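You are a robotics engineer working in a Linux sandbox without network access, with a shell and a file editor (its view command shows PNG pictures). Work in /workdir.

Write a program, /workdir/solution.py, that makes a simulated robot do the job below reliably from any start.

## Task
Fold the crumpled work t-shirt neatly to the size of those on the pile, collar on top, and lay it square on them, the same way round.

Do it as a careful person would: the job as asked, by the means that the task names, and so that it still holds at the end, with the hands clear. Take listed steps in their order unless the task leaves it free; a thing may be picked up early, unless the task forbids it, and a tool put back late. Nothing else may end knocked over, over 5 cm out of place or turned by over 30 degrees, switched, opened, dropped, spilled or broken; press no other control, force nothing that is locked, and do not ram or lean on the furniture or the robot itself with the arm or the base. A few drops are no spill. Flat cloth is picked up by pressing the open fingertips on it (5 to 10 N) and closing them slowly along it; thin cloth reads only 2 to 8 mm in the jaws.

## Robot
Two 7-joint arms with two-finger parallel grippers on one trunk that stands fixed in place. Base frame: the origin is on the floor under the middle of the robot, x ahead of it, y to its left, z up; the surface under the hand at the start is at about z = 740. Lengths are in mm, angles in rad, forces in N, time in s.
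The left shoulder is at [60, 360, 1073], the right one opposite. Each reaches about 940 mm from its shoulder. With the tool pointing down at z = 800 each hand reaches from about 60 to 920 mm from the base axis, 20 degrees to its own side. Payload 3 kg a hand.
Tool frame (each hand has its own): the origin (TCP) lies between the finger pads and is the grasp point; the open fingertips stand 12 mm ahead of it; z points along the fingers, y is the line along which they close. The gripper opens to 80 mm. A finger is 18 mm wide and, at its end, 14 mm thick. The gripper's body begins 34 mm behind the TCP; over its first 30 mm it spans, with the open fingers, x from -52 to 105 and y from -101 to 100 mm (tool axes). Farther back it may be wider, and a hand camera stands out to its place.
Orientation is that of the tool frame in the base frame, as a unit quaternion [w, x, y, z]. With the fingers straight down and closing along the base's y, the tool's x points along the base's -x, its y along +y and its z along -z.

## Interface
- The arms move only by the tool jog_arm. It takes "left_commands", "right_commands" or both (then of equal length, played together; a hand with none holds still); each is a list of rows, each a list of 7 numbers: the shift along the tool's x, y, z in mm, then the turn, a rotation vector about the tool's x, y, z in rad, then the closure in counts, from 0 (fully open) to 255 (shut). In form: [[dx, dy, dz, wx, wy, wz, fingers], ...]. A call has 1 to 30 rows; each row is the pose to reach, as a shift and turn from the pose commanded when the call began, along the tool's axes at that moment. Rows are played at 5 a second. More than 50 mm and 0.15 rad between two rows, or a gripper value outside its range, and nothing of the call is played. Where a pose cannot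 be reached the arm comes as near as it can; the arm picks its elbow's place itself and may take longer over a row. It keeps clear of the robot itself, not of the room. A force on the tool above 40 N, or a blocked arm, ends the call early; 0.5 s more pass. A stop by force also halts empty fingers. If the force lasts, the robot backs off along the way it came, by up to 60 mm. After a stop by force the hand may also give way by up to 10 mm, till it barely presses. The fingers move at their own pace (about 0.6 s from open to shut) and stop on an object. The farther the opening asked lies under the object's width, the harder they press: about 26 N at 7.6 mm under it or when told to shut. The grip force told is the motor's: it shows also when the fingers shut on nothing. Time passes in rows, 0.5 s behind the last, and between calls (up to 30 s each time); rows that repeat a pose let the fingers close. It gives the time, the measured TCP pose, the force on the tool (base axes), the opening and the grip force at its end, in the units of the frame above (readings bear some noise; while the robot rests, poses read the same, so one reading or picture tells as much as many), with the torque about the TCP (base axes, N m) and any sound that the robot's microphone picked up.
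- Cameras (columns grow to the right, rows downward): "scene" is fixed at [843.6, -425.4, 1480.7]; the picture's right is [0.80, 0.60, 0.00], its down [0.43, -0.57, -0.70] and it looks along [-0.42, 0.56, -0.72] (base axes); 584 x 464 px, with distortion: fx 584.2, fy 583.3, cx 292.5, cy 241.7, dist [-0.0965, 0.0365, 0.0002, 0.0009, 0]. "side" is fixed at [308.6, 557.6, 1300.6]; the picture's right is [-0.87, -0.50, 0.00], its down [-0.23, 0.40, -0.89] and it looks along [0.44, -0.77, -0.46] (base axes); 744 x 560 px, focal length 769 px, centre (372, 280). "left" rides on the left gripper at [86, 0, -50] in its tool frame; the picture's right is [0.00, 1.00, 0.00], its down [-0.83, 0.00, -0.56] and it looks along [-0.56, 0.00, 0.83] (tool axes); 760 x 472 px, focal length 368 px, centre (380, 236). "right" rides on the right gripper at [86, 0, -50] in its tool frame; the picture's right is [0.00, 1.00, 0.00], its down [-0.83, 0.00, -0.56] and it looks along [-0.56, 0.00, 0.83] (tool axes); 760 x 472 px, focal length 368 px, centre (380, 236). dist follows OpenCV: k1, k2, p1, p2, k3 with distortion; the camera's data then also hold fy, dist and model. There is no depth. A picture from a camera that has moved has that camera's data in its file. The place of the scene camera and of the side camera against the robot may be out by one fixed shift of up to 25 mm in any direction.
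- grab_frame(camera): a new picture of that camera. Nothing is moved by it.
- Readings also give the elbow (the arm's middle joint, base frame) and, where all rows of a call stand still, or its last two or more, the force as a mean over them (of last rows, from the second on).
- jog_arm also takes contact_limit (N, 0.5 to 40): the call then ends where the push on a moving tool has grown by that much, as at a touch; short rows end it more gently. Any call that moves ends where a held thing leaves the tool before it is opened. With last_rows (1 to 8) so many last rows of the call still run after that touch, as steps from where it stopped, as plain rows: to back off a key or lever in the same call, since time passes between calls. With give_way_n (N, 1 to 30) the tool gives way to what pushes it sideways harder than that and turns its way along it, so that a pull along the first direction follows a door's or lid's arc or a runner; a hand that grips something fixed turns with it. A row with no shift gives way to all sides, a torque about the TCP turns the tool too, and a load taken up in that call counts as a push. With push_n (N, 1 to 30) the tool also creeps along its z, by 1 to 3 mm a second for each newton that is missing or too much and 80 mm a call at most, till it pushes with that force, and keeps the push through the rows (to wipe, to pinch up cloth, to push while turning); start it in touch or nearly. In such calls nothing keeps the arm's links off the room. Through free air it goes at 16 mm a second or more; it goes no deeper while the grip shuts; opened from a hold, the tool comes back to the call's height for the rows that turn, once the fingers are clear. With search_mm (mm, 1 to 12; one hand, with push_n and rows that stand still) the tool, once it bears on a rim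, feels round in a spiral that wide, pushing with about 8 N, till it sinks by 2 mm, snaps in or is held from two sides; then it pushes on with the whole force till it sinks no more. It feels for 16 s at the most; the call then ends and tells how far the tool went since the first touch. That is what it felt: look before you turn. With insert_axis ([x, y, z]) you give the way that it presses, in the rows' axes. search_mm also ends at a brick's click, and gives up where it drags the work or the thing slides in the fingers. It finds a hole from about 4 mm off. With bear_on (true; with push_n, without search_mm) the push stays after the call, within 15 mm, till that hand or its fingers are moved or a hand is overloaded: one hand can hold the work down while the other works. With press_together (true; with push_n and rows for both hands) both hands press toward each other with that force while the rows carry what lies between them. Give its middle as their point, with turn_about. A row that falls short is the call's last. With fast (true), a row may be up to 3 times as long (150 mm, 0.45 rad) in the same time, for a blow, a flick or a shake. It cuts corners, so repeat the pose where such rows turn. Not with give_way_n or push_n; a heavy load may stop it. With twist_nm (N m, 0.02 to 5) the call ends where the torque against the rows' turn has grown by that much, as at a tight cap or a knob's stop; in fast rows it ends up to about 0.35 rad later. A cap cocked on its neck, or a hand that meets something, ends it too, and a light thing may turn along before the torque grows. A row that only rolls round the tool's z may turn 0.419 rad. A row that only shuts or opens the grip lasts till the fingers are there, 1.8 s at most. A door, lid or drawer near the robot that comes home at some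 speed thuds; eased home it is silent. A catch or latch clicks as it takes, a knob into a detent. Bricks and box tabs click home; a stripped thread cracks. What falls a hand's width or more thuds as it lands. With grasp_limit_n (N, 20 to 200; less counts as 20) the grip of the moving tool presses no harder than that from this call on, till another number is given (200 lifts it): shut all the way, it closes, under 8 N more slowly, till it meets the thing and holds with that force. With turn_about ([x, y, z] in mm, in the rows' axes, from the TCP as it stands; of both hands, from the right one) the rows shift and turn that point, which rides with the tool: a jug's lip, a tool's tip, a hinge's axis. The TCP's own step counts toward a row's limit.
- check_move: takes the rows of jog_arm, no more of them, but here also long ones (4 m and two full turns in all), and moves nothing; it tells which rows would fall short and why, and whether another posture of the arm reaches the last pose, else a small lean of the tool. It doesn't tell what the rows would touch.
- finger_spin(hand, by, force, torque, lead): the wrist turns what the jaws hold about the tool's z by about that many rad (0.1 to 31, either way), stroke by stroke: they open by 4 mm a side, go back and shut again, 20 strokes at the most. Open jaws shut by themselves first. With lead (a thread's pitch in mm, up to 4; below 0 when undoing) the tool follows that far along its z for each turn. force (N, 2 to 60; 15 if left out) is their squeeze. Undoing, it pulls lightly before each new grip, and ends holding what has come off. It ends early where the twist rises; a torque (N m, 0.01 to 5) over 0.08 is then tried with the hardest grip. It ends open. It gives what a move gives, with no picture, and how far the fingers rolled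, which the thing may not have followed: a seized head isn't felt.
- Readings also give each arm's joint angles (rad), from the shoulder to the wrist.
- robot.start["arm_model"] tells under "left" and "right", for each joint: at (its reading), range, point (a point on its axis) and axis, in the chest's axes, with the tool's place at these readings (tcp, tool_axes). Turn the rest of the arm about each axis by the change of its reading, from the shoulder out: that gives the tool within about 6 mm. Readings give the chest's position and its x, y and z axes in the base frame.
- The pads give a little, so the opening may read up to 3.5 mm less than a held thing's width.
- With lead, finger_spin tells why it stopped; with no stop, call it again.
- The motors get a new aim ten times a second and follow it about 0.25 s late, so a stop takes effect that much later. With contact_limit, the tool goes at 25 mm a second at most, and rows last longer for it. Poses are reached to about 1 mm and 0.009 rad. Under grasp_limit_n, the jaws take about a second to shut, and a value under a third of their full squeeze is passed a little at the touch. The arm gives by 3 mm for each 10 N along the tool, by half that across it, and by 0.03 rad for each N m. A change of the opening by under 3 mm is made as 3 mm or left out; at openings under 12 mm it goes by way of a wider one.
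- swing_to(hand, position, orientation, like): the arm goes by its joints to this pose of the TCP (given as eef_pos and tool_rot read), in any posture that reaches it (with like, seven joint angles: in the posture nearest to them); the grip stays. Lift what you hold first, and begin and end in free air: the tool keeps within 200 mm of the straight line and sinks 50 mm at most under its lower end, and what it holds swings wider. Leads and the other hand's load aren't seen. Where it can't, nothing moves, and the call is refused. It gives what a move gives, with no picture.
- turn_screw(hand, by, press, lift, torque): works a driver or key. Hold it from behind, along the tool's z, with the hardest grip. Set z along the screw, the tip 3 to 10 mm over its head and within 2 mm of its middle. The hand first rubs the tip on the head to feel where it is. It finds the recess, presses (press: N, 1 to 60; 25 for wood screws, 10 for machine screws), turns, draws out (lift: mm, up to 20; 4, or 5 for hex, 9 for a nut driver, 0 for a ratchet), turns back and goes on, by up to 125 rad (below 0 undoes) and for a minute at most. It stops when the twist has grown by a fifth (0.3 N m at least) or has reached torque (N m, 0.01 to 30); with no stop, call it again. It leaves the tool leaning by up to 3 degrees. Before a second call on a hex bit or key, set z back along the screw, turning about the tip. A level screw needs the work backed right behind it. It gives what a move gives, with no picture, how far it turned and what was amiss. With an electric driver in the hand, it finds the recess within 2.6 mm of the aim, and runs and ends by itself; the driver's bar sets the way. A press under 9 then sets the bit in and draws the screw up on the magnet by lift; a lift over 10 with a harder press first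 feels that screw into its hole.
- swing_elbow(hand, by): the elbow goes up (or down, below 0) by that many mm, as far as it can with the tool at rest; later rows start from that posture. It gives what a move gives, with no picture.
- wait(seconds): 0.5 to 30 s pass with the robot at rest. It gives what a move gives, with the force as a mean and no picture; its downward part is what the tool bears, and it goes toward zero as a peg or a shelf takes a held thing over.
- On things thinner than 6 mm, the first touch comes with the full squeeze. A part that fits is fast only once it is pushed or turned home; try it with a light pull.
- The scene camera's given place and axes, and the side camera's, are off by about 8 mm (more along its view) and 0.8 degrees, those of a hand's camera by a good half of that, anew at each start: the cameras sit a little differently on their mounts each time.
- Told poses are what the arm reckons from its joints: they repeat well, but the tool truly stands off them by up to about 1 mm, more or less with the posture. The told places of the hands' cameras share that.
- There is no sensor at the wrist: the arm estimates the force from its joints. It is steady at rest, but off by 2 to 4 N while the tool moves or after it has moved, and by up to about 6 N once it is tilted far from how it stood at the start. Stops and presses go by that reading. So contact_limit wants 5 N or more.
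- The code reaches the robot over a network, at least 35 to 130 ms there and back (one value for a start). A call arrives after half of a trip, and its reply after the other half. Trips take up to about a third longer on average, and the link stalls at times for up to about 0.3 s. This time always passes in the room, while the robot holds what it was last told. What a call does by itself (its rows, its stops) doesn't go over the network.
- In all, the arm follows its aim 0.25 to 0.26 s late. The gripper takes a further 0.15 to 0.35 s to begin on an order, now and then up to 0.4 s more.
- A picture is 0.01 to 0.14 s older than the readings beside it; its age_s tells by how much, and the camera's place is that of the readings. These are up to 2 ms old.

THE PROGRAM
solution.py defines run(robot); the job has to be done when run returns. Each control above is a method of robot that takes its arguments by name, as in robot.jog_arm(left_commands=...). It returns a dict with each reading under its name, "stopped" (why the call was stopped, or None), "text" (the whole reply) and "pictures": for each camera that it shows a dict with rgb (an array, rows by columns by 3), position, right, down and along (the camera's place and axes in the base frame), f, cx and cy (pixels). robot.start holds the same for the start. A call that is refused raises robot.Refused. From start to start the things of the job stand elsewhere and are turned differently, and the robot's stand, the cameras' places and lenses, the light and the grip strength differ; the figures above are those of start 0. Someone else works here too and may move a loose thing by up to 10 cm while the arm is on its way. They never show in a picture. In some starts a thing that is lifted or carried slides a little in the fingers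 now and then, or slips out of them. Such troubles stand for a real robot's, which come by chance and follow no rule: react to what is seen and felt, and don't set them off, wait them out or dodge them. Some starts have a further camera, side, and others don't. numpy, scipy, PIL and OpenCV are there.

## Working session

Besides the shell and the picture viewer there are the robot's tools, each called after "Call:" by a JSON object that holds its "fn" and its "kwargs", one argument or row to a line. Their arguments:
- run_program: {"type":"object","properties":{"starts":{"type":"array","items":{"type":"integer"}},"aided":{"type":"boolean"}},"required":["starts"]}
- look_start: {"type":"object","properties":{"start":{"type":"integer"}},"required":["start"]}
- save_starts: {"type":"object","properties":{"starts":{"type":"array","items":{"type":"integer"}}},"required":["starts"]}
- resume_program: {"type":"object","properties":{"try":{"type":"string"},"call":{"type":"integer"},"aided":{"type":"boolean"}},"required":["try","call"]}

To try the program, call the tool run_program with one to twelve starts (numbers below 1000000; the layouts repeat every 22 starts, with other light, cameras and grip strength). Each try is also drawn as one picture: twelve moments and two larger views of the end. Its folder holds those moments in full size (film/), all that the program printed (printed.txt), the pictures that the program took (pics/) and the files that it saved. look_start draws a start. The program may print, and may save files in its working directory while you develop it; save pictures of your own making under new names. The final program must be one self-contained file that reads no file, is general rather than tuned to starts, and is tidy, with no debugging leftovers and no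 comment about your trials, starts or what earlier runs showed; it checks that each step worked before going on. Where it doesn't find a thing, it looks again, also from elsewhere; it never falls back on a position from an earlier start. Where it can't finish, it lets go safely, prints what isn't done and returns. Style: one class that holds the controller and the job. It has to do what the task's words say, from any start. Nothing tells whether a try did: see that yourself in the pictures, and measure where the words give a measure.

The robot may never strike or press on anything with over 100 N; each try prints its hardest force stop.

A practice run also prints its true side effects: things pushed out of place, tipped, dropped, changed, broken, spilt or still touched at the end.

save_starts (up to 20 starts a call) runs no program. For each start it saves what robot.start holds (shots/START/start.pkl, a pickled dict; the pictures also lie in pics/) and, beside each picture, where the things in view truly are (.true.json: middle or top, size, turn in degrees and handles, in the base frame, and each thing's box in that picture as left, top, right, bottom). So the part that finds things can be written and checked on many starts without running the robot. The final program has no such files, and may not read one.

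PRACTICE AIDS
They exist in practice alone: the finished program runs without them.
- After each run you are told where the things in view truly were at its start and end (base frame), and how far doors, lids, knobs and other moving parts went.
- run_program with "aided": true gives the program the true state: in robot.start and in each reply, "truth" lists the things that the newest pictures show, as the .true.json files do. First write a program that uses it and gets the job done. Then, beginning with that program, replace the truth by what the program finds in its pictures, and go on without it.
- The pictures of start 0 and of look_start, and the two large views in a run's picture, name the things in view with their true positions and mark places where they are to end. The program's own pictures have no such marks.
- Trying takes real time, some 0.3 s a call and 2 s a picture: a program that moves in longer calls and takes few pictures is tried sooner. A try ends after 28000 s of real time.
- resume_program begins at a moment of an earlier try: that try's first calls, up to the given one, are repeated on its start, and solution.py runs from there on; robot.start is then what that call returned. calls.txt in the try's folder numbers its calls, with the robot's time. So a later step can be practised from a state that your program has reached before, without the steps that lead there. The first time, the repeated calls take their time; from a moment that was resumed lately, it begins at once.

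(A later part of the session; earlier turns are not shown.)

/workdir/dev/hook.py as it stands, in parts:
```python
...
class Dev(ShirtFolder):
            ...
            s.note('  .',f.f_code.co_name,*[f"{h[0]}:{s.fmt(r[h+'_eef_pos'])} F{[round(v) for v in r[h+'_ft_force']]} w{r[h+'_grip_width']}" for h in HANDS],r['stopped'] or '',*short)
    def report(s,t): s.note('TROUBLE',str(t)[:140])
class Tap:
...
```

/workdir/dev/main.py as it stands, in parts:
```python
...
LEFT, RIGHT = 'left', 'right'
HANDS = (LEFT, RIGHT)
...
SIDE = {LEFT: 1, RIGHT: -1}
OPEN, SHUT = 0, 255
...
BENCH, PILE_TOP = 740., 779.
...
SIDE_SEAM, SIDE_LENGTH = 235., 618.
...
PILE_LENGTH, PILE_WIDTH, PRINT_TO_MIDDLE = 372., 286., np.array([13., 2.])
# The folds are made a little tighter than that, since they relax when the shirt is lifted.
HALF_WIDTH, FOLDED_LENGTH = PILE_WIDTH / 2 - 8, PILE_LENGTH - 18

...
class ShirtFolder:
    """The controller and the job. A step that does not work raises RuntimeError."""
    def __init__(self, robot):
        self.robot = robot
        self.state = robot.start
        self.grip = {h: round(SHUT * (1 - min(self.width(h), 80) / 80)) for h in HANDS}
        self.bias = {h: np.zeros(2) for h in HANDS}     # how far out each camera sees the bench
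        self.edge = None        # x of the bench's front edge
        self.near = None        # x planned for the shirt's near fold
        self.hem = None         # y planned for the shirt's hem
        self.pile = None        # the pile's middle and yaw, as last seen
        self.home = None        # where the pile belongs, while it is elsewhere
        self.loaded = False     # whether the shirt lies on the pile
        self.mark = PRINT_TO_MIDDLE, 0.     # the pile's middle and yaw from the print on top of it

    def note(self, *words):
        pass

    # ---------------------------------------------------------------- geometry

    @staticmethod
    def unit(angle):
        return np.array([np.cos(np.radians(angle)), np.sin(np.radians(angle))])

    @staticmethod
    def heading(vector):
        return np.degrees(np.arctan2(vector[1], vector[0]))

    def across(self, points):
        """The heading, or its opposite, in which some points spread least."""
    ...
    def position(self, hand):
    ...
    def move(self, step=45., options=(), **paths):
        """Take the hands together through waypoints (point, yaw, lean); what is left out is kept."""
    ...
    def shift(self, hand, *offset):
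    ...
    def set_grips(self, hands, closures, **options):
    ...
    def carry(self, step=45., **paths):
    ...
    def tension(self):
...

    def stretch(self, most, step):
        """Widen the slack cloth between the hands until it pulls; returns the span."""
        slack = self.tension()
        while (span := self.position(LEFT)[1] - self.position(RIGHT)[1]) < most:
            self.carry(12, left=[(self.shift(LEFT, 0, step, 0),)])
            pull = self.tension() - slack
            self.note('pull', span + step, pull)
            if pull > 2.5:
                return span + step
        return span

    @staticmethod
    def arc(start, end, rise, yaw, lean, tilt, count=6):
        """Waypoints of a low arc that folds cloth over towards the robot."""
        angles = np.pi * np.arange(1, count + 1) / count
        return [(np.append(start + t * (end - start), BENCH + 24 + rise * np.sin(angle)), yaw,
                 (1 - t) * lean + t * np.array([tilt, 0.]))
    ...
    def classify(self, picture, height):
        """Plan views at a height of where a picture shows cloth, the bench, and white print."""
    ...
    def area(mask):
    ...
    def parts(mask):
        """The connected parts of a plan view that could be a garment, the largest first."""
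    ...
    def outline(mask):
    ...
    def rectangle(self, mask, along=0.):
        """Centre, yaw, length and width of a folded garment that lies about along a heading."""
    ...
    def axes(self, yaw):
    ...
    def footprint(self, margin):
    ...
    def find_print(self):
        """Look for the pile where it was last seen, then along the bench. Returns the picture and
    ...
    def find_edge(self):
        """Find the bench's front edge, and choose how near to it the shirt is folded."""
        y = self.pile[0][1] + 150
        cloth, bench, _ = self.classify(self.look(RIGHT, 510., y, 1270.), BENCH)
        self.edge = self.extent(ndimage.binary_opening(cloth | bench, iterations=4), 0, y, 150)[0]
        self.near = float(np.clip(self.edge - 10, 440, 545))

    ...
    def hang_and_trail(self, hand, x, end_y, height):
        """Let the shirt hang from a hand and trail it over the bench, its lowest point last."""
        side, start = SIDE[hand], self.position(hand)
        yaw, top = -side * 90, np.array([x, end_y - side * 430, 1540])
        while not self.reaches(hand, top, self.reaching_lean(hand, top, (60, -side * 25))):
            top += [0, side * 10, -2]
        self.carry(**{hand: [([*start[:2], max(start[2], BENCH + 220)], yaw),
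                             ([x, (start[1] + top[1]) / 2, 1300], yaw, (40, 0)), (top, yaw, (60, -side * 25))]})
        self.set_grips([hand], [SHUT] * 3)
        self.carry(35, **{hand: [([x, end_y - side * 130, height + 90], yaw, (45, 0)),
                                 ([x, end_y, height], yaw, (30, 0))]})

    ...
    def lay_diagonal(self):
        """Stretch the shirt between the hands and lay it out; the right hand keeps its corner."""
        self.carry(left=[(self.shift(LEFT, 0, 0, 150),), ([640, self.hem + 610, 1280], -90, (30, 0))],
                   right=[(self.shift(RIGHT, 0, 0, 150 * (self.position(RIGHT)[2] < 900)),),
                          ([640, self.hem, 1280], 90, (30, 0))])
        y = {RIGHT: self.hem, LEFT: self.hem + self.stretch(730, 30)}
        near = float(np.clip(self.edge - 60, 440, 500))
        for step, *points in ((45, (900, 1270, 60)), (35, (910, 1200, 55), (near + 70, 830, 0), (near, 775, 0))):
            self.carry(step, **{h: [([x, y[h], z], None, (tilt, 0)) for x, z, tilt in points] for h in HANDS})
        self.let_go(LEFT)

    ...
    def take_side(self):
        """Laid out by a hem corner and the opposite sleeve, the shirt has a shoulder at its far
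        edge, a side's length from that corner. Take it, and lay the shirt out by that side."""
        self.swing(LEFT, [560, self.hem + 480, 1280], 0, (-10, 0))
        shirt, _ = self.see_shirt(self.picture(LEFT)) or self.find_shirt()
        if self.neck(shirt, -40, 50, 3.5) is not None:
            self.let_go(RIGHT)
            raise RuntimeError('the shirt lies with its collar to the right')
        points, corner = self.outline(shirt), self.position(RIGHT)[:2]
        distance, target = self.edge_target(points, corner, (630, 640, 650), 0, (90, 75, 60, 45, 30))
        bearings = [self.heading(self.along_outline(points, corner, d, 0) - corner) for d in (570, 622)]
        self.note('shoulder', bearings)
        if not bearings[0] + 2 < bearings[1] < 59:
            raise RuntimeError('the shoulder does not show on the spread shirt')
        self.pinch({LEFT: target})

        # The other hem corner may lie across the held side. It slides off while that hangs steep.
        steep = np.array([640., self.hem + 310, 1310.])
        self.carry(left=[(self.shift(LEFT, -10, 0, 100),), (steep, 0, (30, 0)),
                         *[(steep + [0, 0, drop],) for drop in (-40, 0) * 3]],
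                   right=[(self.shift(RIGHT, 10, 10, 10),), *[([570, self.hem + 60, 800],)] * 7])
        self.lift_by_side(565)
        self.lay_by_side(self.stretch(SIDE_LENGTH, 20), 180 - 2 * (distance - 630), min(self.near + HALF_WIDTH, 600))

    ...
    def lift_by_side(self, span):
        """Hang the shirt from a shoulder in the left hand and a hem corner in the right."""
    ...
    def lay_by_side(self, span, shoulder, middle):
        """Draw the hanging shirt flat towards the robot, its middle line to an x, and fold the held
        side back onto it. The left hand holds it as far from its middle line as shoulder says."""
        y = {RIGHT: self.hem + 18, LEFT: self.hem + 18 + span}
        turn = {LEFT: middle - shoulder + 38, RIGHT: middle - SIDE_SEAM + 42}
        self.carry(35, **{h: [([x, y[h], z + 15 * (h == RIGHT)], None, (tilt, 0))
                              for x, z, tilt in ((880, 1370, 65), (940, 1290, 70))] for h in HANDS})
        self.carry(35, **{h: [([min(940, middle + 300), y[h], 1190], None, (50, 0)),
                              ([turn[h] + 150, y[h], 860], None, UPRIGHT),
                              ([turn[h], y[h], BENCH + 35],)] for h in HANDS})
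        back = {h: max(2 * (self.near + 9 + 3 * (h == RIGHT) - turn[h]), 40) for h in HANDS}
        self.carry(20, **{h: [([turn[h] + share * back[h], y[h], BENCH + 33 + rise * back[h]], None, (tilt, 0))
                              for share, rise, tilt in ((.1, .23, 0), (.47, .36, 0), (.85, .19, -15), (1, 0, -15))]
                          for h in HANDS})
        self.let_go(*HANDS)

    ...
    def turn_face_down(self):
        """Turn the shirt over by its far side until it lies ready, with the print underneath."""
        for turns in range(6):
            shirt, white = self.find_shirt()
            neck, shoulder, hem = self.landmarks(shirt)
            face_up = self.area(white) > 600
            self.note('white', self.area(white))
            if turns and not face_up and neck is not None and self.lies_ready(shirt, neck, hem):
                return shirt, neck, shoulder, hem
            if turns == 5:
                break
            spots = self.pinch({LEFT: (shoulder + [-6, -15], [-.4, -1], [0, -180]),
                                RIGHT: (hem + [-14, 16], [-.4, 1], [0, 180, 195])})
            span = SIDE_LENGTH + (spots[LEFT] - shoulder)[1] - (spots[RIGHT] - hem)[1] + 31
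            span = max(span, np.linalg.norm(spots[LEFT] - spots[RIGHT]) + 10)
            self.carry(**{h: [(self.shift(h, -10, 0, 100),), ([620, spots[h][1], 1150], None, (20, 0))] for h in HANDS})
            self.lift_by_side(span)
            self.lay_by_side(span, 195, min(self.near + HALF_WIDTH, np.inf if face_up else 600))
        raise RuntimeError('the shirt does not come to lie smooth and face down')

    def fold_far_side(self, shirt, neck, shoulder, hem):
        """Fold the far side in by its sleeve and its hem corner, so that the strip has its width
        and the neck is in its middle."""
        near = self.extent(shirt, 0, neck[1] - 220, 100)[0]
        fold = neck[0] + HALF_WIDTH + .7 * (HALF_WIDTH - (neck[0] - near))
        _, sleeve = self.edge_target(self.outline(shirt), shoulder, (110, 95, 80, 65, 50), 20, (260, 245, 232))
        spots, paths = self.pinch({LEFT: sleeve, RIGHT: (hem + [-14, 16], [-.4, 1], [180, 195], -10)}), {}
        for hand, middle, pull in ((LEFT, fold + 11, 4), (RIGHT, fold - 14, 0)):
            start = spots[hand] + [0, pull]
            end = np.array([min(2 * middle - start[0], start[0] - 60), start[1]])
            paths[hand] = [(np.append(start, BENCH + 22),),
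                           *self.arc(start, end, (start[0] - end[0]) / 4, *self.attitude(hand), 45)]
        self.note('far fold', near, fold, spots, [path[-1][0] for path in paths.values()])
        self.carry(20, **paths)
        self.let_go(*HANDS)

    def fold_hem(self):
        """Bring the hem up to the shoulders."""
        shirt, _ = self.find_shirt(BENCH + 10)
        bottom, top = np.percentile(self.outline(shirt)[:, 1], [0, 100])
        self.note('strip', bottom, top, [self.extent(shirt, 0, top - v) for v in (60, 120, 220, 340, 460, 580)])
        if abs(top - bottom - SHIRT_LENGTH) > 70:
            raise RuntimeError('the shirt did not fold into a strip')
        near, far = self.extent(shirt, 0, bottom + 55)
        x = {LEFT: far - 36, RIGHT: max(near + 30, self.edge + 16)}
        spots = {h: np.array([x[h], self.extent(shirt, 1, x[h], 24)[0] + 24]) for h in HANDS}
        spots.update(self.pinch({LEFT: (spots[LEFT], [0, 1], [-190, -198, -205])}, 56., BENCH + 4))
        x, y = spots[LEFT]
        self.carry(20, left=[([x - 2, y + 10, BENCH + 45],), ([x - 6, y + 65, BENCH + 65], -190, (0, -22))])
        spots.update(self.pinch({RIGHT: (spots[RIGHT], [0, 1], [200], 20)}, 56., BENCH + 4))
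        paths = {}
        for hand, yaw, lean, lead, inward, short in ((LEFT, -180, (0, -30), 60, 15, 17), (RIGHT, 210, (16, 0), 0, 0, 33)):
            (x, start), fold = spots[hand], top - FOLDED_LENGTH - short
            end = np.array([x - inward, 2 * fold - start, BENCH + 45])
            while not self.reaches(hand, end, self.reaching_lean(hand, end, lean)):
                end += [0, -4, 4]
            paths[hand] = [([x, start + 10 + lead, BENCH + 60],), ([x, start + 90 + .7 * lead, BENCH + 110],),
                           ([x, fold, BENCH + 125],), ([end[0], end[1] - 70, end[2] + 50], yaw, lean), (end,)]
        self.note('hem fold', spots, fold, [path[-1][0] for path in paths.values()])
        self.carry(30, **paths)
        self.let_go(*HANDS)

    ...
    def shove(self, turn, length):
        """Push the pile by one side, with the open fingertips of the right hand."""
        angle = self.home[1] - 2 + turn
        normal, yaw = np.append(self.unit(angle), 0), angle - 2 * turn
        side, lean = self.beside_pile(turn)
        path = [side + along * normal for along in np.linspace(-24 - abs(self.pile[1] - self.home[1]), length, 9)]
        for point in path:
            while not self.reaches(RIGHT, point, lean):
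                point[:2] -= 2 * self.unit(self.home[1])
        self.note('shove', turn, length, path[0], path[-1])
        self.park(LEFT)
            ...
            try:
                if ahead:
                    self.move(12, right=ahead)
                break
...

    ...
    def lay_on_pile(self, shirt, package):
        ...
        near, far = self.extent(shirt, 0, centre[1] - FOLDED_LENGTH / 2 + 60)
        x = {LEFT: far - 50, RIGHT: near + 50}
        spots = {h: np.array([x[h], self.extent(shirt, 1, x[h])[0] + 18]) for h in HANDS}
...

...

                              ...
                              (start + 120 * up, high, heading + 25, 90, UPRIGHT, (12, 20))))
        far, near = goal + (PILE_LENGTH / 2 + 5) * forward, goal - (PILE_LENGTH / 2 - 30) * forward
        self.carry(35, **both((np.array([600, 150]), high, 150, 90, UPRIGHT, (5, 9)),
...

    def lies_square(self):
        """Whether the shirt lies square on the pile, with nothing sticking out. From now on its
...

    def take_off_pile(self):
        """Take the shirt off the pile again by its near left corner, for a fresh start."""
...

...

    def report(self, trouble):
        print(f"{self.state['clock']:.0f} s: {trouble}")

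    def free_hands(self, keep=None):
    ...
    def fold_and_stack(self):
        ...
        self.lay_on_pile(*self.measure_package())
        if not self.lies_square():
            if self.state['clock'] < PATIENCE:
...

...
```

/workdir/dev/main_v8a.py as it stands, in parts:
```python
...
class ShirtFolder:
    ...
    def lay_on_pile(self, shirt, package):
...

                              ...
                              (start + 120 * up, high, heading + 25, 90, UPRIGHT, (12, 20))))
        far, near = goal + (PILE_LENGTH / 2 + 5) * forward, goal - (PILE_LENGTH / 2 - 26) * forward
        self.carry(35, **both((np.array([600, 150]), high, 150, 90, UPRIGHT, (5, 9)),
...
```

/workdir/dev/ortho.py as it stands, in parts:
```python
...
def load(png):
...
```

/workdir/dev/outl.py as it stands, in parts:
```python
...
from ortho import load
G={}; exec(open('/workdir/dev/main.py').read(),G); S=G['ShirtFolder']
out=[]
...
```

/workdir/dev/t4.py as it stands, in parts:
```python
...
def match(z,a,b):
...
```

```bash
cd /workdir; python3 - <<'E'
p='/workdir/dev/main.py'; s=open(p).read()
def rep(a,b,n=1):
    global s
    assert s.count(a)==n,(s.count(a),a)
    s=s.replace(a,b)
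rep("PILE_WIDTH / 2 - 8, PILE_LENGTH - 18","PILE_WIDTH / 2 - 8, PILE_LENGTH - 22")
rep("np.clip(self.edge - 10, 440, 545)","np.clip(self.edge - 10, 440, 558)")
rep("""        self.mark = PRINT_TO_MIDDLE, 0.     # the pile's middle and yaw from the print on top of it
""","""        self.mark = PRINT_TO_MIDDLE, 0.     # the pile's middle and yaw from the print on top of it
        self.mishaps = 0
""")
a=s.index("    def stretch(self, most, step):"); b=s.index("    @staticmethod\n    def arc(")
s=s[:a]+'''    def stretch(self, most, step):
        """Widen the slack cloth between the hands until it just pulls; returns the span."""
        slack = self.tension()
        while (span := self.position(LEFT)[1] - self.position(RIGHT)[1]) < most - 4:
            self.carry(12, left=[(self.shift(LEFT, 0, min(step, most - span), 0),)])
            pull = self.tension() - slack
            self.note('pull', span + min(step, most - span), pull)
            if pull > 2.3:
                break
        return self.position(LEFT)[1] - self.position(RIGHT)[1]

    def shake(self, *hands):
        """Shake out what is tucked into the hanging shirt."""
        self.move(90, {'fast': True}, **{h: [(self.shift(h, 0, 0, drop),) for drop in (-80, -80, 0, 0) * 3] for h in hands})

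'''+s[b:]
rep("self.hem + self.stretch(730, 30)}","self.hem + self.stretch(755, 30)}")
rep("""        self.set_grips([hand], [SHUT] * 3)
        self.carry(35, **{hand""","""        if self.mishaps:
            self.shake(hand)
        self.set_grips([hand], [SHUT] * 3)
        self.carry(35, **{hand""")
rep("self.stretch(SIDE_LENGTH, 20), 180","self.stretch(SIDE_LENGTH + 5, 20), 180")
rep("""            span = SIDE_LENGTH + (spots[LEFT] - shoulder)[1] - (spots[RIGHT] - hem)[1] + 31
            span = max(span, np.linalg.norm(spots[LEFT] - spots[RIGHT]) + 10)
""","")
rep("""            self.lift_by_side(span)
            self.lay_by_side(span, 195,""","""            self.lift_by_side(min(np.linalg.norm(spots[LEFT] - spots[RIGHT]), 580))
            if turns:
                self.shake(*HANDS)
            self.lay_by_side(self.stretch(SIDE_LENGTH, 13), 195,""")
rep("max(2 * (self.near + 9 + 3 * (h == RIGHT) - turn[h]), 40)","max(2 * (self.near + 11 + 5 * SIDE[h] - turn[h]), 40)")
rep("((LEFT, fold + 11, 4), (RIGHT, fold - 14, 0))","((LEFT, fold + 12, 4), (RIGHT, fold - 10, 0))")
rep("((LEFT, -180, (0, -30), 60, 15, 17), (RIGHT, 210, (16, 0), 0, 0, 33))","((LEFT, -180, (0, -30), 60, 16, 17), (RIGHT, 210, (16, 0), 0, -6, 33))")
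rep("x = {LEFT: far - 50, RIGHT: near + 50}","x = {LEFT: far - 45, RIGHT: near + 58}")
rep("goal - (PILE_LENGTH / 2 - 30) * forward","goal - (PILE_LENGTH / 2 - 26) * forward")
rep("self.move(12, right=ahead)","self.move(12, {'contact_limit': 20}, right=ahead)")
a=s.index("    def lies_square(self):"); b=s.index("    def take_off_pile(self):")
s=s[:a]+'''    def find_stack(self):
        """Look at the shirt on the pile. From now on its print tells where the pile is."""
        picture, middle, yaw = self.find_print()
        self.mark = self.axes(yaw) @ (self.pile[0] - middle), self.pile[1] - yaw
        return picture

    def lies_square(self, picture):
        """Whether the shirt and the pile together have the pile's outline, with nothing sticking out."""
        stack = max(self.parts(self.classify(picture, PILE_TOP + 12)[0]), key=lambda part: (part & self.footprint(0)).sum())
        centre, yaw, length, width = self.rectangle(stack, self.pile[1])
        along, aside = self.axes(yaw) @ (self.outline(stack) - centre).T
        flank = aside[np.abs(along) < length / 2 - 45]
        sticking_out = width / 2 - min(np.median(flank[flank > 0]), -np.median(flank[flank < 0]))
        self.note('stack', self.mark, length, width, 'out', sticking_out, 'fill', self.area(stack) / length / width)
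        return length < PILE_LENGTH + 28 and width < PILE_WIDTH + 25 and sticking_out < 22 and abs(self.mark[1]) < 10

'''+s[b:]
rep("if not self.lies_square():","if not self.lies_square(self.find_stack()):")
rep("""    def report(self, trouble):
""","""    def report(self, trouble):
        self.mishaps += 1
""")
open(p,'w').write(s)
h=open('/workdir/dev/hook.py').read()
h=h.replace("def report(s,t): s.note('TROUBLE',str(t)[:140])","def report(s,t): s.mishaps+=1; s.note('TROUBLE',str(t)[:140])")
open('/workdir/dev/hook.py','w').write(h)
E
cat > dev/t9.py <<'E'
import sys,glob,re; sys.path.insert(0,'/workdir/dev')
from ortho import *
import main as M
f=M.ShirtFolder.__new__(M.ShirtFolder); out=[]
f.note=lambda *w: out.append(w); f.mark=(0,0)
for run in sys.argv[1].split(','):
  for d in sorted(glob.glob(f'/workdir/runs/{run}_start*')):
    L=open(d+'/log.txt').read().splitlines()
    fs=[x for x in sorted(glob.glob(d+'/pics/*.png'),key=lambda f:int(f.split('/')[-1].split('_')[0])) if '/000_' not in x]
    f.pile=(np.array([691.,-129.]),1.58); res=[]
    for l in L:
        m=re.match(r'\d+   [TG] (\d+)',l)
        if m: n=int(m[1])
        m=re.match(r'\d+ pile \[\[(\S+) (\S+)\] (\S+)\]',l)
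        if m: f.pile=np.array([float(m[1]),float(m[2])]),float(m[3])
        if re.match(r'\d+ (stack|returned)',l) and (res or 'stack' in l):
            ok=f.lies_square(load(fs[n-1])); o=out[-1]; res.append(f'{ok!s:5} {o[2]:.0f} x {o[3]:.0f} out {o[5]:.0f} fill {o[7]:.2f}')
    if res: print(d[-11:],' | '.join(res))
E
python3 dev/t9.py 071,072,073
```

```text
071_start46 False 382 x 319 out 18 fill 0.83 | False 384 x 318 out 18 fill 0.83
071_start47 True  380 x 308 out 15 fill 0.84 | True  379 x 304 out 13 fill 0.85
071_start48 True  381 x 304 out 12 fill 0.88 | True  380 x 304 out 11 fill 0.88
071_start51 False 360 x 319 out 10 fill 0.87 | False 360 x 314 out 10 fill 0.89
071_start53 False 382 x 333 out 16 fill 0.85 | False 382 x 332 out 15 fill 0.85
071_start55 True  369 x 307 out 11 fill 0.88 | True  369 x 306 out 11 fill 0.89
071_start59 False 374 x 329 out 21 fill 0.85 | False 373 x 327 out 21 fill 0.86
071_start63 True  367 x 302 out 16 fill 0.88 | True  367 x 301 out 16 fill 0.88
071_start64 True  364 x 305 out 9 fill 0.88 | True  363 x 302 out 8 fill 0.89
072_start24 True  351 x 283 out 2 fill 0.95
073_start66 True  374 x 280 out 4 fill 0.93 | True  370 x 283 out 9 fill 0.92
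073_start67 False 382 x 305 out 26 fill 0.87 | False 382 x 304 out 25 fill 0.87
073_start71 True  380 x 296 out 21 fill 0.89 | True  376 x 296 out 17 fill 0.90
073_start74 False 376 x 319 out 12 fill 0.89 | False 377 x 317 out 10 fill 0.89
073_start78 True  387 x 300 out 15 fill 0.89 | True  385 x 299 out 16 fill 0.90
073_start79 True  377 x 289 out 4 fill 0.90 | True  369 x 295 out 11 fill 0.90
073_start80 True  377 x 291 out 10 fill 0.90 | True  380 x 292 out 11 fill 0.90
073_start82 True  374 x 283 out 6 fill 0.93 | True  375 x 284 out 6 fill 0.93
073_start83 True  366 x 295 out 12 fill 0.90 | True  366 x 294 out 11 fill 0.91
073_start87 True  374 x 282 out 3 fill 0.93 | True  376 x 284 out 3 fill 0.93
```

```bash
cd /workdir; cp dev/main.py dev/main_v9.py; wc -l dev/main.py; cat dev/hook.py; cat dev/mk.sh; sed -n 1,330p dev/main.py
```

```text
995 dev/main.py


# ---- development harness
import time, traceback
class Dev(ShirtFolder):
    limit=600
    def __init__(s, robot):
        s.f=open('log.txt','w'); s.t0=time.time(); s.calls=0
        super().__init__(robot)
        for h in HANDS:
            if s.width(h)<15: s.grip[h]=255
    def fmt(s,v):
        if isinstance(v,(np.ndarray,list,tuple)): return '['+' '.join(s.fmt(x) for x in v)+']'
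        if isinstance(v,dict): return '{'+' '.join(f'{k}:{s.fmt(x)}' for k,x in v.items())+'}'
        if isinstance(v,(float,np.floating)): return f'{v:.0f}' if abs(v)>=20 else f'{v:.2f}'.rstrip('0').rstrip('.')
        return str(v)
    def note(s,*w): print(f"{s.state['clock']:.0f}",*[s.fmt(x) for x in w],file=s.f,flush=True)
    def jog(s,**k):
        import sys
        if s.state['clock']>s.limit: raise TimeoutError('dev limit')
        try: super().jog(**k)
        finally:
            r=s.state; f=sys._getframe(1)
            while f.f_code.co_name in ('move','carry','set_grips','press','tension'): f=f.f_back
            short=[l[:150] for l in r['text'].splitlines() if 'out of reach' in l or 'short' in l]
            s.note('  .',f.f_code.co_name,*[f"{h[0]}:{s.fmt(r[h+'_eef_pos'])} F{[round(v) for v in r[h+'_ft_force']]} w{r[h+'_grip_width']}" for h in HANDS],r['stopped'] or '',*short)
    def report(s,t): s.mishaps+=1; s.note('TROUBLE',str(t)[:140])
class Tap:
    def __init__(s,robot): s.r=robot; s.d=None
    def __getattr__(s,n): return getattr(s.r,n)
    def grab_frame(s,camera):
        r=s.r.grab_frame(camera=camera); d=s.d; d.calls+=1
        for t in r.get('truth',[]):
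            if 'own_corners' in t: d.note('  T',d.calls,t['own_corners'],'neck',t['neck'],'open',t['lies_open'],'top',t['top_z'],'box',t['corners'] if t['lies_open']<.5 else '')
            elif 'folded' in t['name'] and d.home is not None: d.note('  P',t['centre'],t['yaw'],t['foot_top_z'])
        return r
def run(robot):
    tap=Tap(robot); d=tap.d=Dev(tap)
    try: plan(d); print('ok',round(d.state['clock']),round(time.time()-d.t0))
    except Exception as e:
        traceback.print_exc(file=d.f); print('EXC',round(d.state['clock']),repr(e)[:150])
    d.f.close()
def plan(d): d.run()
#!/bin/bash
# usage: mk.sh [plan.py]
cd /workdir; cat dev/main.py dev/hook.py ${1:+dev/lib.py} $1 > solution.py; python3 -c "import ast;ast.parse(open('solution.py').read())" && echo built
"""Fold a crumpled t-shirt and lay it on the pile, with two arms and their hand cameras.

The shirt is untangled by hanging it from one hand after the other, laid face down across the
bench, folded at both sides and at the hem, and turned over onto the pile. Only one arm reaches
the pile, so the pile is slid between the arms for that step and slid back afterwards.

Lengths are in mm and angles in degrees, in the base frame. A hand's pose is its point, its yaw
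and its lean: the angle of the fingers from straight down, as a vector that points their way.
"""
import itertools

import cv2
import numpy as np
from scipy import ndimage
from scipy.spatial.transform import Rotation

LEFT, RIGHT = 'left', 'right'
HANDS = (LEFT, RIGHT)
OTHER = {LEFT: RIGHT, RIGHT: LEFT}
SIDE = {LEFT: 1, RIGHT: -1}
OPEN, SHUT = 0, 255
UPRIGHT = (0., 0.)
DOWN = np.diag([-1., 1., -1.])

# Arm geometry.
SHOULDER = {LEFT: np.array([60., 360., 1073.]), RIGHT: np.array([60., -360., 1073.])}
TOOL_LENGTH, WRIST_OFFSET, ARM_LENGTH, FINGERTIP = 210., 88., 706., 12.
CAMERA = np.array([86., 0., -50.])

# Heights of the bench and of the top of the pile.
BENCH, PILE_TOP = 740., 779.

# Plan view of the bench: its corner, the size of a cell and the number of cells.
MAP_CORNER, CELL, MAP_SHAPE = np.array([250., -950.]), 2., (450, 850)

# The flat shirt: its length, its neck opening, and distances from its middle line.
SHIRT_LENGTH, NECK_WIDTH, NECK_DEPTH = 660., 150., 20.
SIDE_SEAM, SIDE_LENGTH = 235., 618.

# A shirt on the pile: its size, and its middle as seen from the middle of its print.
PILE_LENGTH, PILE_WIDTH, PRINT_TO_MIDDLE = 372., 286., np.array([13., 2.])

# The folds are made a little tighter than that, since they relax when the shirt is lifted.
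HALF_WIDTH, FOLDED_LENGTH = PILE_WIDTH / 2 - 8, PILE_LENGTH - 22

# No fresh attempt is begun after this many seconds.
PATIENCE = 1500.


class ShirtFolder:
    """The controller and the job. A step that does not work raises RuntimeError."""

    def __init__(self, robot):
        self.robot = robot
        self.state = robot.start
        self.grip = {h: round(SHUT * (1 - min(self.width(h), 80) / 80)) for h in HANDS}
        self.bias = {h: np.zeros(2) for h in HANDS}     # how far out each camera sees the bench
        self.edge = None        # x of the bench's front edge
        self.near = None        # x planned for the shirt's near fold
        self.hem = None         # y planned for the shirt's hem
        self.pile = None        # the pile's middle and yaw, as last seen
        self.home = None        # where the pile belongs, while it is elsewhere
        self.loaded = False     # whether the shirt lies on the pile
        self.mark = PRINT_TO_MIDDLE, 0.     # the pile's middle and yaw from the print on top of it
        self.mishaps = 0

    def note(self, *words):
        pass

    # ---------------------------------------------------------------- geometry

    @staticmethod
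    def unit(angle):
        return np.array([np.cos(np.radians(angle)), np.sin(np.radians(angle))])

    @staticmethod
    def heading(vector):
        return np.degrees(np.arctan2(vector[1], vector[0]))

    def across(self, points):
        """The heading, or its opposite, in which some points spread least."""
        return self.heading(np.linalg.eigh(np.cov(points.T))[1][:, 0])

    @staticmethod
    def tool(yaw, lean):
        tilt = Rotation.from_rotvec(np.radians([lean[1], -lean[0], 0]))
        return (tilt * Rotation.from_euler('z', yaw, degrees=True)).as_matrix() @ DOWN

    @staticmethod
    def fingers(lean):
        """The way the fingers point."""
        tilt = np.radians(np.linalg.norm(lean))
        return np.append(np.radians(lean) * np.sinc(tilt / np.pi), -np.cos(tilt))

    def overreach(self, hand, point, lean):
        """By how much the arm is too short for a pose."""
        axis = self.fingers(lean)
        arm = point - TOOL_LENGTH * axis - SHOULDER[hand]
        along = arm @ axis
        return np.hypot(along, np.linalg.norm(arm - along * axis) - WRIST_OFFSET) - ARM_LENGTH

    def reaches(self, hand, point, lean):
        return self.overreach(hand, point, lean) <= 0

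    def reaching_lean(self, hand, point, lean):
        """The lean, bent away from the shoulder as far as the reach to a point needs."""
        if self.reaches(hand, point, lean):
            return np.array(lean, float)
        leans = np.linspace(lean, 80 * self.unit(self.heading(point - SHOULDER[hand])), 81)
        return min(leans, key=lambda bent: max(self.overreach(hand, point, bent), 0))

    def pinch_attitude(self, hand, spot, yaws, least_tilt=5.):
        """A yaw and a lean with which both fingertips reach a spot on the bench, or None."""
        for yaw in yaws:
            camera_down = self.unit(yaw) @ (spot - SHOULDER[hand][:2]) > 0
            for tilt in np.arange(least_tilt, 21 if camera_down else 36, 2.5):
                lean = tilt * self.unit(yaw if camera_down else yaw + 180)
                if self.reaches(hand, np.append(spot, BENCH) - FINGERTIP * self.fingers(lean), lean):
                    return yaw, lean
        return None

    # ---------------------------------------------------------------- motion

    def position(self, hand):
        return np.array(self.state[hand + '_eef_pos'], float)

    def rotation(self, hand):
        w, x, y, z = self.state[hand + '_tool_rot']
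        return Rotation.from_quat([x, y, z, w]).as_matrix()

    def attitude(self, hand):
        """The measured yaw, within the wrist's range, and the lean."""
        rotation = self.rotation(hand)
        lean = np.degrees(np.arccos(np.clip(-rotation[2, 2], -1, 1))) * self.unit(self.heading(rotation[:, 2]))
        yaw = self.heading((DOWN @ self.tool(0, lean).T @ rotation @ DOWN)[:, 0])
        lowest = -180 - SIDE[hand] * 60
        return (yaw - lowest) % 360 + lowest, lean

    def width(self, hand):
        return self.state[hand + '_grip_width']

    def holds(self, hand):
        return self.grip[hand] == SHUT and self.width(hand) > 1.3

    def jog(self, **arguments):
        try:
            self.state = self.robot.jog_arm(**arguments)
        except self.robot.Refused as refusal:
            raise RuntimeError(f'a move was refused: {refusal}') from refusal
        if self.state['stopped']:
            raise RuntimeError(f"a move was stopped: {self.state['stopped']}")

    def rows(self, paths, step):
        """For each hand, the points and rotations of the rows that lead through its waypoints."""
        now = {h: np.hstack([self.position(h), *self.attitude(h)]) for h in paths}
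        rows = [{h: (self.position(h), self.rotation(h)) for h in paths}]

        def add(start, goal, low, high, depth=0):
            row = {}
            for hand in paths:
                pose = start[hand] + high * (goal[hand] - start[hand])
                row[hand] = pose[:3], self.tool(pose[3], self.reaching_lean(hand, pose[:3], pose[4:]))
            turn = max(Rotation.from_matrix(rows[-1][h][1].T @ row[h][1]).magnitude() for h in paths)
            if turn > .14 and depth < 6:
                add(start, goal, low, (low + high) / 2, depth + 1)
                add(start, goal, (low + high) / 2, high, depth + 1)
            else:
                rows.append(row)

        for waypoints in zip(*paths.values()):
            goal = {h: np.hstack([old if new is None else new
                                  for old, new in zip(np.split(now[h], [3, 4]), (*waypoint, None, None))])
                    for h, waypoint in zip(paths, waypoints)}
            count = max(np.ceil(max(np.linalg.norm((goal[h] - now[h])[:3]) / step,
                                    np.linalg.norm((goal[h] - now[h])[3:]) / 7.5, 1)) for h in paths)
            for k in np.arange(count):
                add(now, goal, k / count, (k + 1) / count)
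            now = goal
        return rows[1:]

    def move(self, step=45., options=(), **paths):
        """Take the hands together through waypoints (point, yaw, lean); what is left out is kept."""
        rows = self.rows(paths, step)
        for first in range(0, len(rows), 30):
            part, commands = rows[first:first + 30], dict(options)
            for hand in paths:
                start, turned = self.position(hand), self.rotation(hand)
                commands[hand + '_commands'] = [
                    [*(turned.T @ (row[hand][0] - start)).tolist(),
                     *Rotation.from_matrix(turned.T @ row[hand][1]).as_rotvec().tolist(), self.grip[hand]]
                    for row in part]
            self.jog(**commands)
            for hand in paths:
                if np.linalg.norm(self.position(hand) - part[-1][hand][0]) > 25:
                    raise RuntimeError(f'the {hand} hand did not reach {part[-1][hand][0].round()}')

    def shift(self, hand, *offset):
        return self.position(hand) + offset

    def set_grips(self, hands, closures, **options):
        self.grip.update({h: int(closures[-1]) for h in hands})
        self.jog(**{h + '_commands': [[0, 0, 0, 0, 0, 0, int(c)] for c in closures] for h in hands}, **options)

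    def swing(self, hand, point, yaw, lean=UPRIGHT):
        """Bring an empty hand through free air to a pose, in an easy posture."""
        point = np.array(point, float)
        lean = self.reaching_lean(hand, point, lean)
        bearing = np.radians(self.heading(point - SHOULDER[hand]))
        x, y, z, w = Rotation.from_matrix(self.tool(yaw, lean)).as_quat().tolist()
        posture = [-SIDE[hand] * bearing, .5, 0, 2, 0, .9, -SIDE[hand] * (bearing - np.radians(yaw))]
        try:
            self.state = self.robot.swing_to(hand=hand, position=point.tolist(), orientation=[w, x, y, z],
                                             like=[float(q) for q in posture])
        except self.robot.Refused:
            self.note('swing refused', hand, point, yaw, lean)
            self.move(**{hand: [(point, yaw, lean)]})
        if self.state['stopped']:
            raise RuntimeError(f"a swing was stopped: {self.state['stopped']}")

    def park(self, hand):
        place = np.array([400., SIDE[hand] * 540., 1150.])
        if np.linalg.norm(self.position(hand) - place) > 20 and not self.holds(hand):
            self.swing(hand, place, -SIDE[hand] * 45)

    def press(self, hands, closures):
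        """Work the fingers while their tips press on the cloth. A fingertip that rubs on the bare
        bench can stop the call, which is then taken up again."""
        for _ in range(3):
            try:
                return self.set_grips(hands, closures, push_n=7)
            except RuntimeError:
                closures = closures[-1:] * 2
        self.set_grips(hands, closures)

    def pinch(self, targets, opening=40., height=BENCH + 2, catches=(2., 1.9, 1.6)):
        """Pinch up cloth. For each hand, targets has a spot, the way further into the cloth from
        there, and the choice of attitudes. A spot out of reach is moved towards the robot, and a
        hand that catches too little tries again further in. Returns the spots that were pinched."""
        hands, spots = list(targets), {}
        for attempt, enough in enumerate(catches):
            closure, paths = round(SHUT * (1 - (opening + 8 * attempt) / 80)), {}
            for hand in hands:
                spot, inward, *choice = targets[hand]
                spots[hand] = spot + 7 * attempt * np.asarray(inward) / np.linalg.norm(inward)
                while (attitude := self.pinch_attitude(hand, spots[hand], *choice)) is None:
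                    spots[hand] -= [3, 0]
                    if spots[hand][0] < spot[0] - 50:
                        raise RuntimeError(f'the {hand} hand cannot reach the cloth at {spot.round()}')
                point = np.append(spots[hand], height) - FINGERTIP * self.fingers(attitude[1])
                paths[hand] = [(point + [0, 0, rise], *attitude) for rise in (120, 70, 35, 15, 6)]
                self.grip[hand] = closure
            for hand in hands if attempt == 0 else ():
                self.swing(hand, *paths[hand][0])
            self.move(**{h: paths[h][2 if attempt else 1:] for h in hands})
            self.press(hands, [closure] * 4)
            self.press(hands, [(closure + SHUT) // 2, SHUT, SHUT])
            hands = [h for h in hands if self.width(h) < enough]
            if not hands:
                return spots
            self.note('missed', hands)
            self.grip.update({h: closure for h in hands})
            self.move(**{h: [(self.shift(h, 0, 0, rise),) for rise in (2, 3, 4, 5, 30)] for h in hands})
        raise RuntimeError(f'the {hands[0]} hand did not catch the cloth')

    def carry(self, step=45., **paths):
        self.move(step, **paths)
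        for hand in paths:
            if not self.holds(hand):
                raise RuntimeError(f'the cloth slipped from the {hand} hand')

    def let_go(self, *hands):
        """Open a little, so as not to spread the cloth, and rise clear of it."""
        self.set_grips(hands, [145] * 3)
        self.move(**{h: [(self.shift(h, 0, 0, 90),)] for h in hands})

    def tension(self):
        self.set_grips(HANDS, [SHUT] * 3)
        return (self.state['right_ft_force'][1] - self.state['left_ft_force'][1]) / 2

    def stretch(self, most, step):
        """Widen the slack cloth between the hands until it just pulls; returns the span."""
        slack = self.tension()
        while (span := self.position(LEFT)[1] - self.position(RIGHT)[1]) < most - 4:
            self.carry(12, left=[(self.shift(LEFT, 0, min(step, most - span), 0),)])
            pull = self.tension() - slack
            self.note('pull', span + min(step, most - span), pull)
            if pull > 2.3:
                break
        return self.position(LEFT)[1] - self.position(RIGHT)[1]

    def shake(self, *hands):
        """Shake out what is tucked into the hanging shirt."""
        self.move(90, {'fast': True}, **{h: [(self.shift(h, 0, 0, drop),) for drop in (-80, -80, 0, 0) * 3] for h in hands})

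    @staticmethod
    def arc(start, end, rise, yaw, lean, tilt, count=6):
        """Waypoints of a low arc that folds cloth over towards the robot."""
        angles = np.pi * np.arange(1, count + 1) / count
        return [(np.append(start + t * (end - start), BENCH + 24 + rise * np.sin(angle)), yaw,
                 (1 - t) * lean + t * np.array([tilt, 0.]))
                for angle, t in zip(angles, (1 - np.cos(angles)) / 2)]

    # ---------------------------------------------------------------- vision

    def picture(self, hand):
        picture = self.robot.grab_frame(camera=hand)['pictures'][hand]
        error = np.append(self.bias[hand] @ self.axes(self.attitude(hand)[0]), 0)
        return {**picture, 'position': picture['position'] - error}

    def calibrate(self, hand, spot, height):
        """Look straight down on a garment twice from one place, with the hand turned half round
        in between. The camera's error turns with the hand, and so moves the garment."""
        self.park(OTHER[hand])
        column, views = int((spot[1] - MAP_CORNER[1]) / CELL), []
        for yaw in (SIDE[hand] * 90, -SIDE[hand] * 90):
            lean = -28 * self.unit(yaw)
            self.swing(hand, [min(spot[0], 600), spot[1], 1320] - self.tool(yaw, lean) @ CAMERA, yaw, lean)
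            views.append(self.classify(self.picture(hand), height)[0][:, column - 100:column + 100].astype(np.float32))
        misfit = cv2.matchTemplate(views[0], views[1][16:-16, 16:-16], cv2.TM_SQDIFF)
        shift = CELL * (np.array(np.unravel_index(misfit.argmin(), misfit.shape)) - 16)
        if misfit.min() < .1 * views[1].sum() and np.abs(shift).max() < 16 * CELL:
            self.bias[hand] = self.axes(SIDE[hand] * 90) @ shift / 2
        self.note('bias', hand, self.bias[hand], misfit.min() / views[1].sum())

    def look(self, hand, x, y, z=1330.):
        """A picture of the bench from above, with the other hand out of the way."""
        self.park(OTHER[hand])
        self.swing(hand, [x, y, z], 0, (-12., 0.))
        return self.picture(hand)
```

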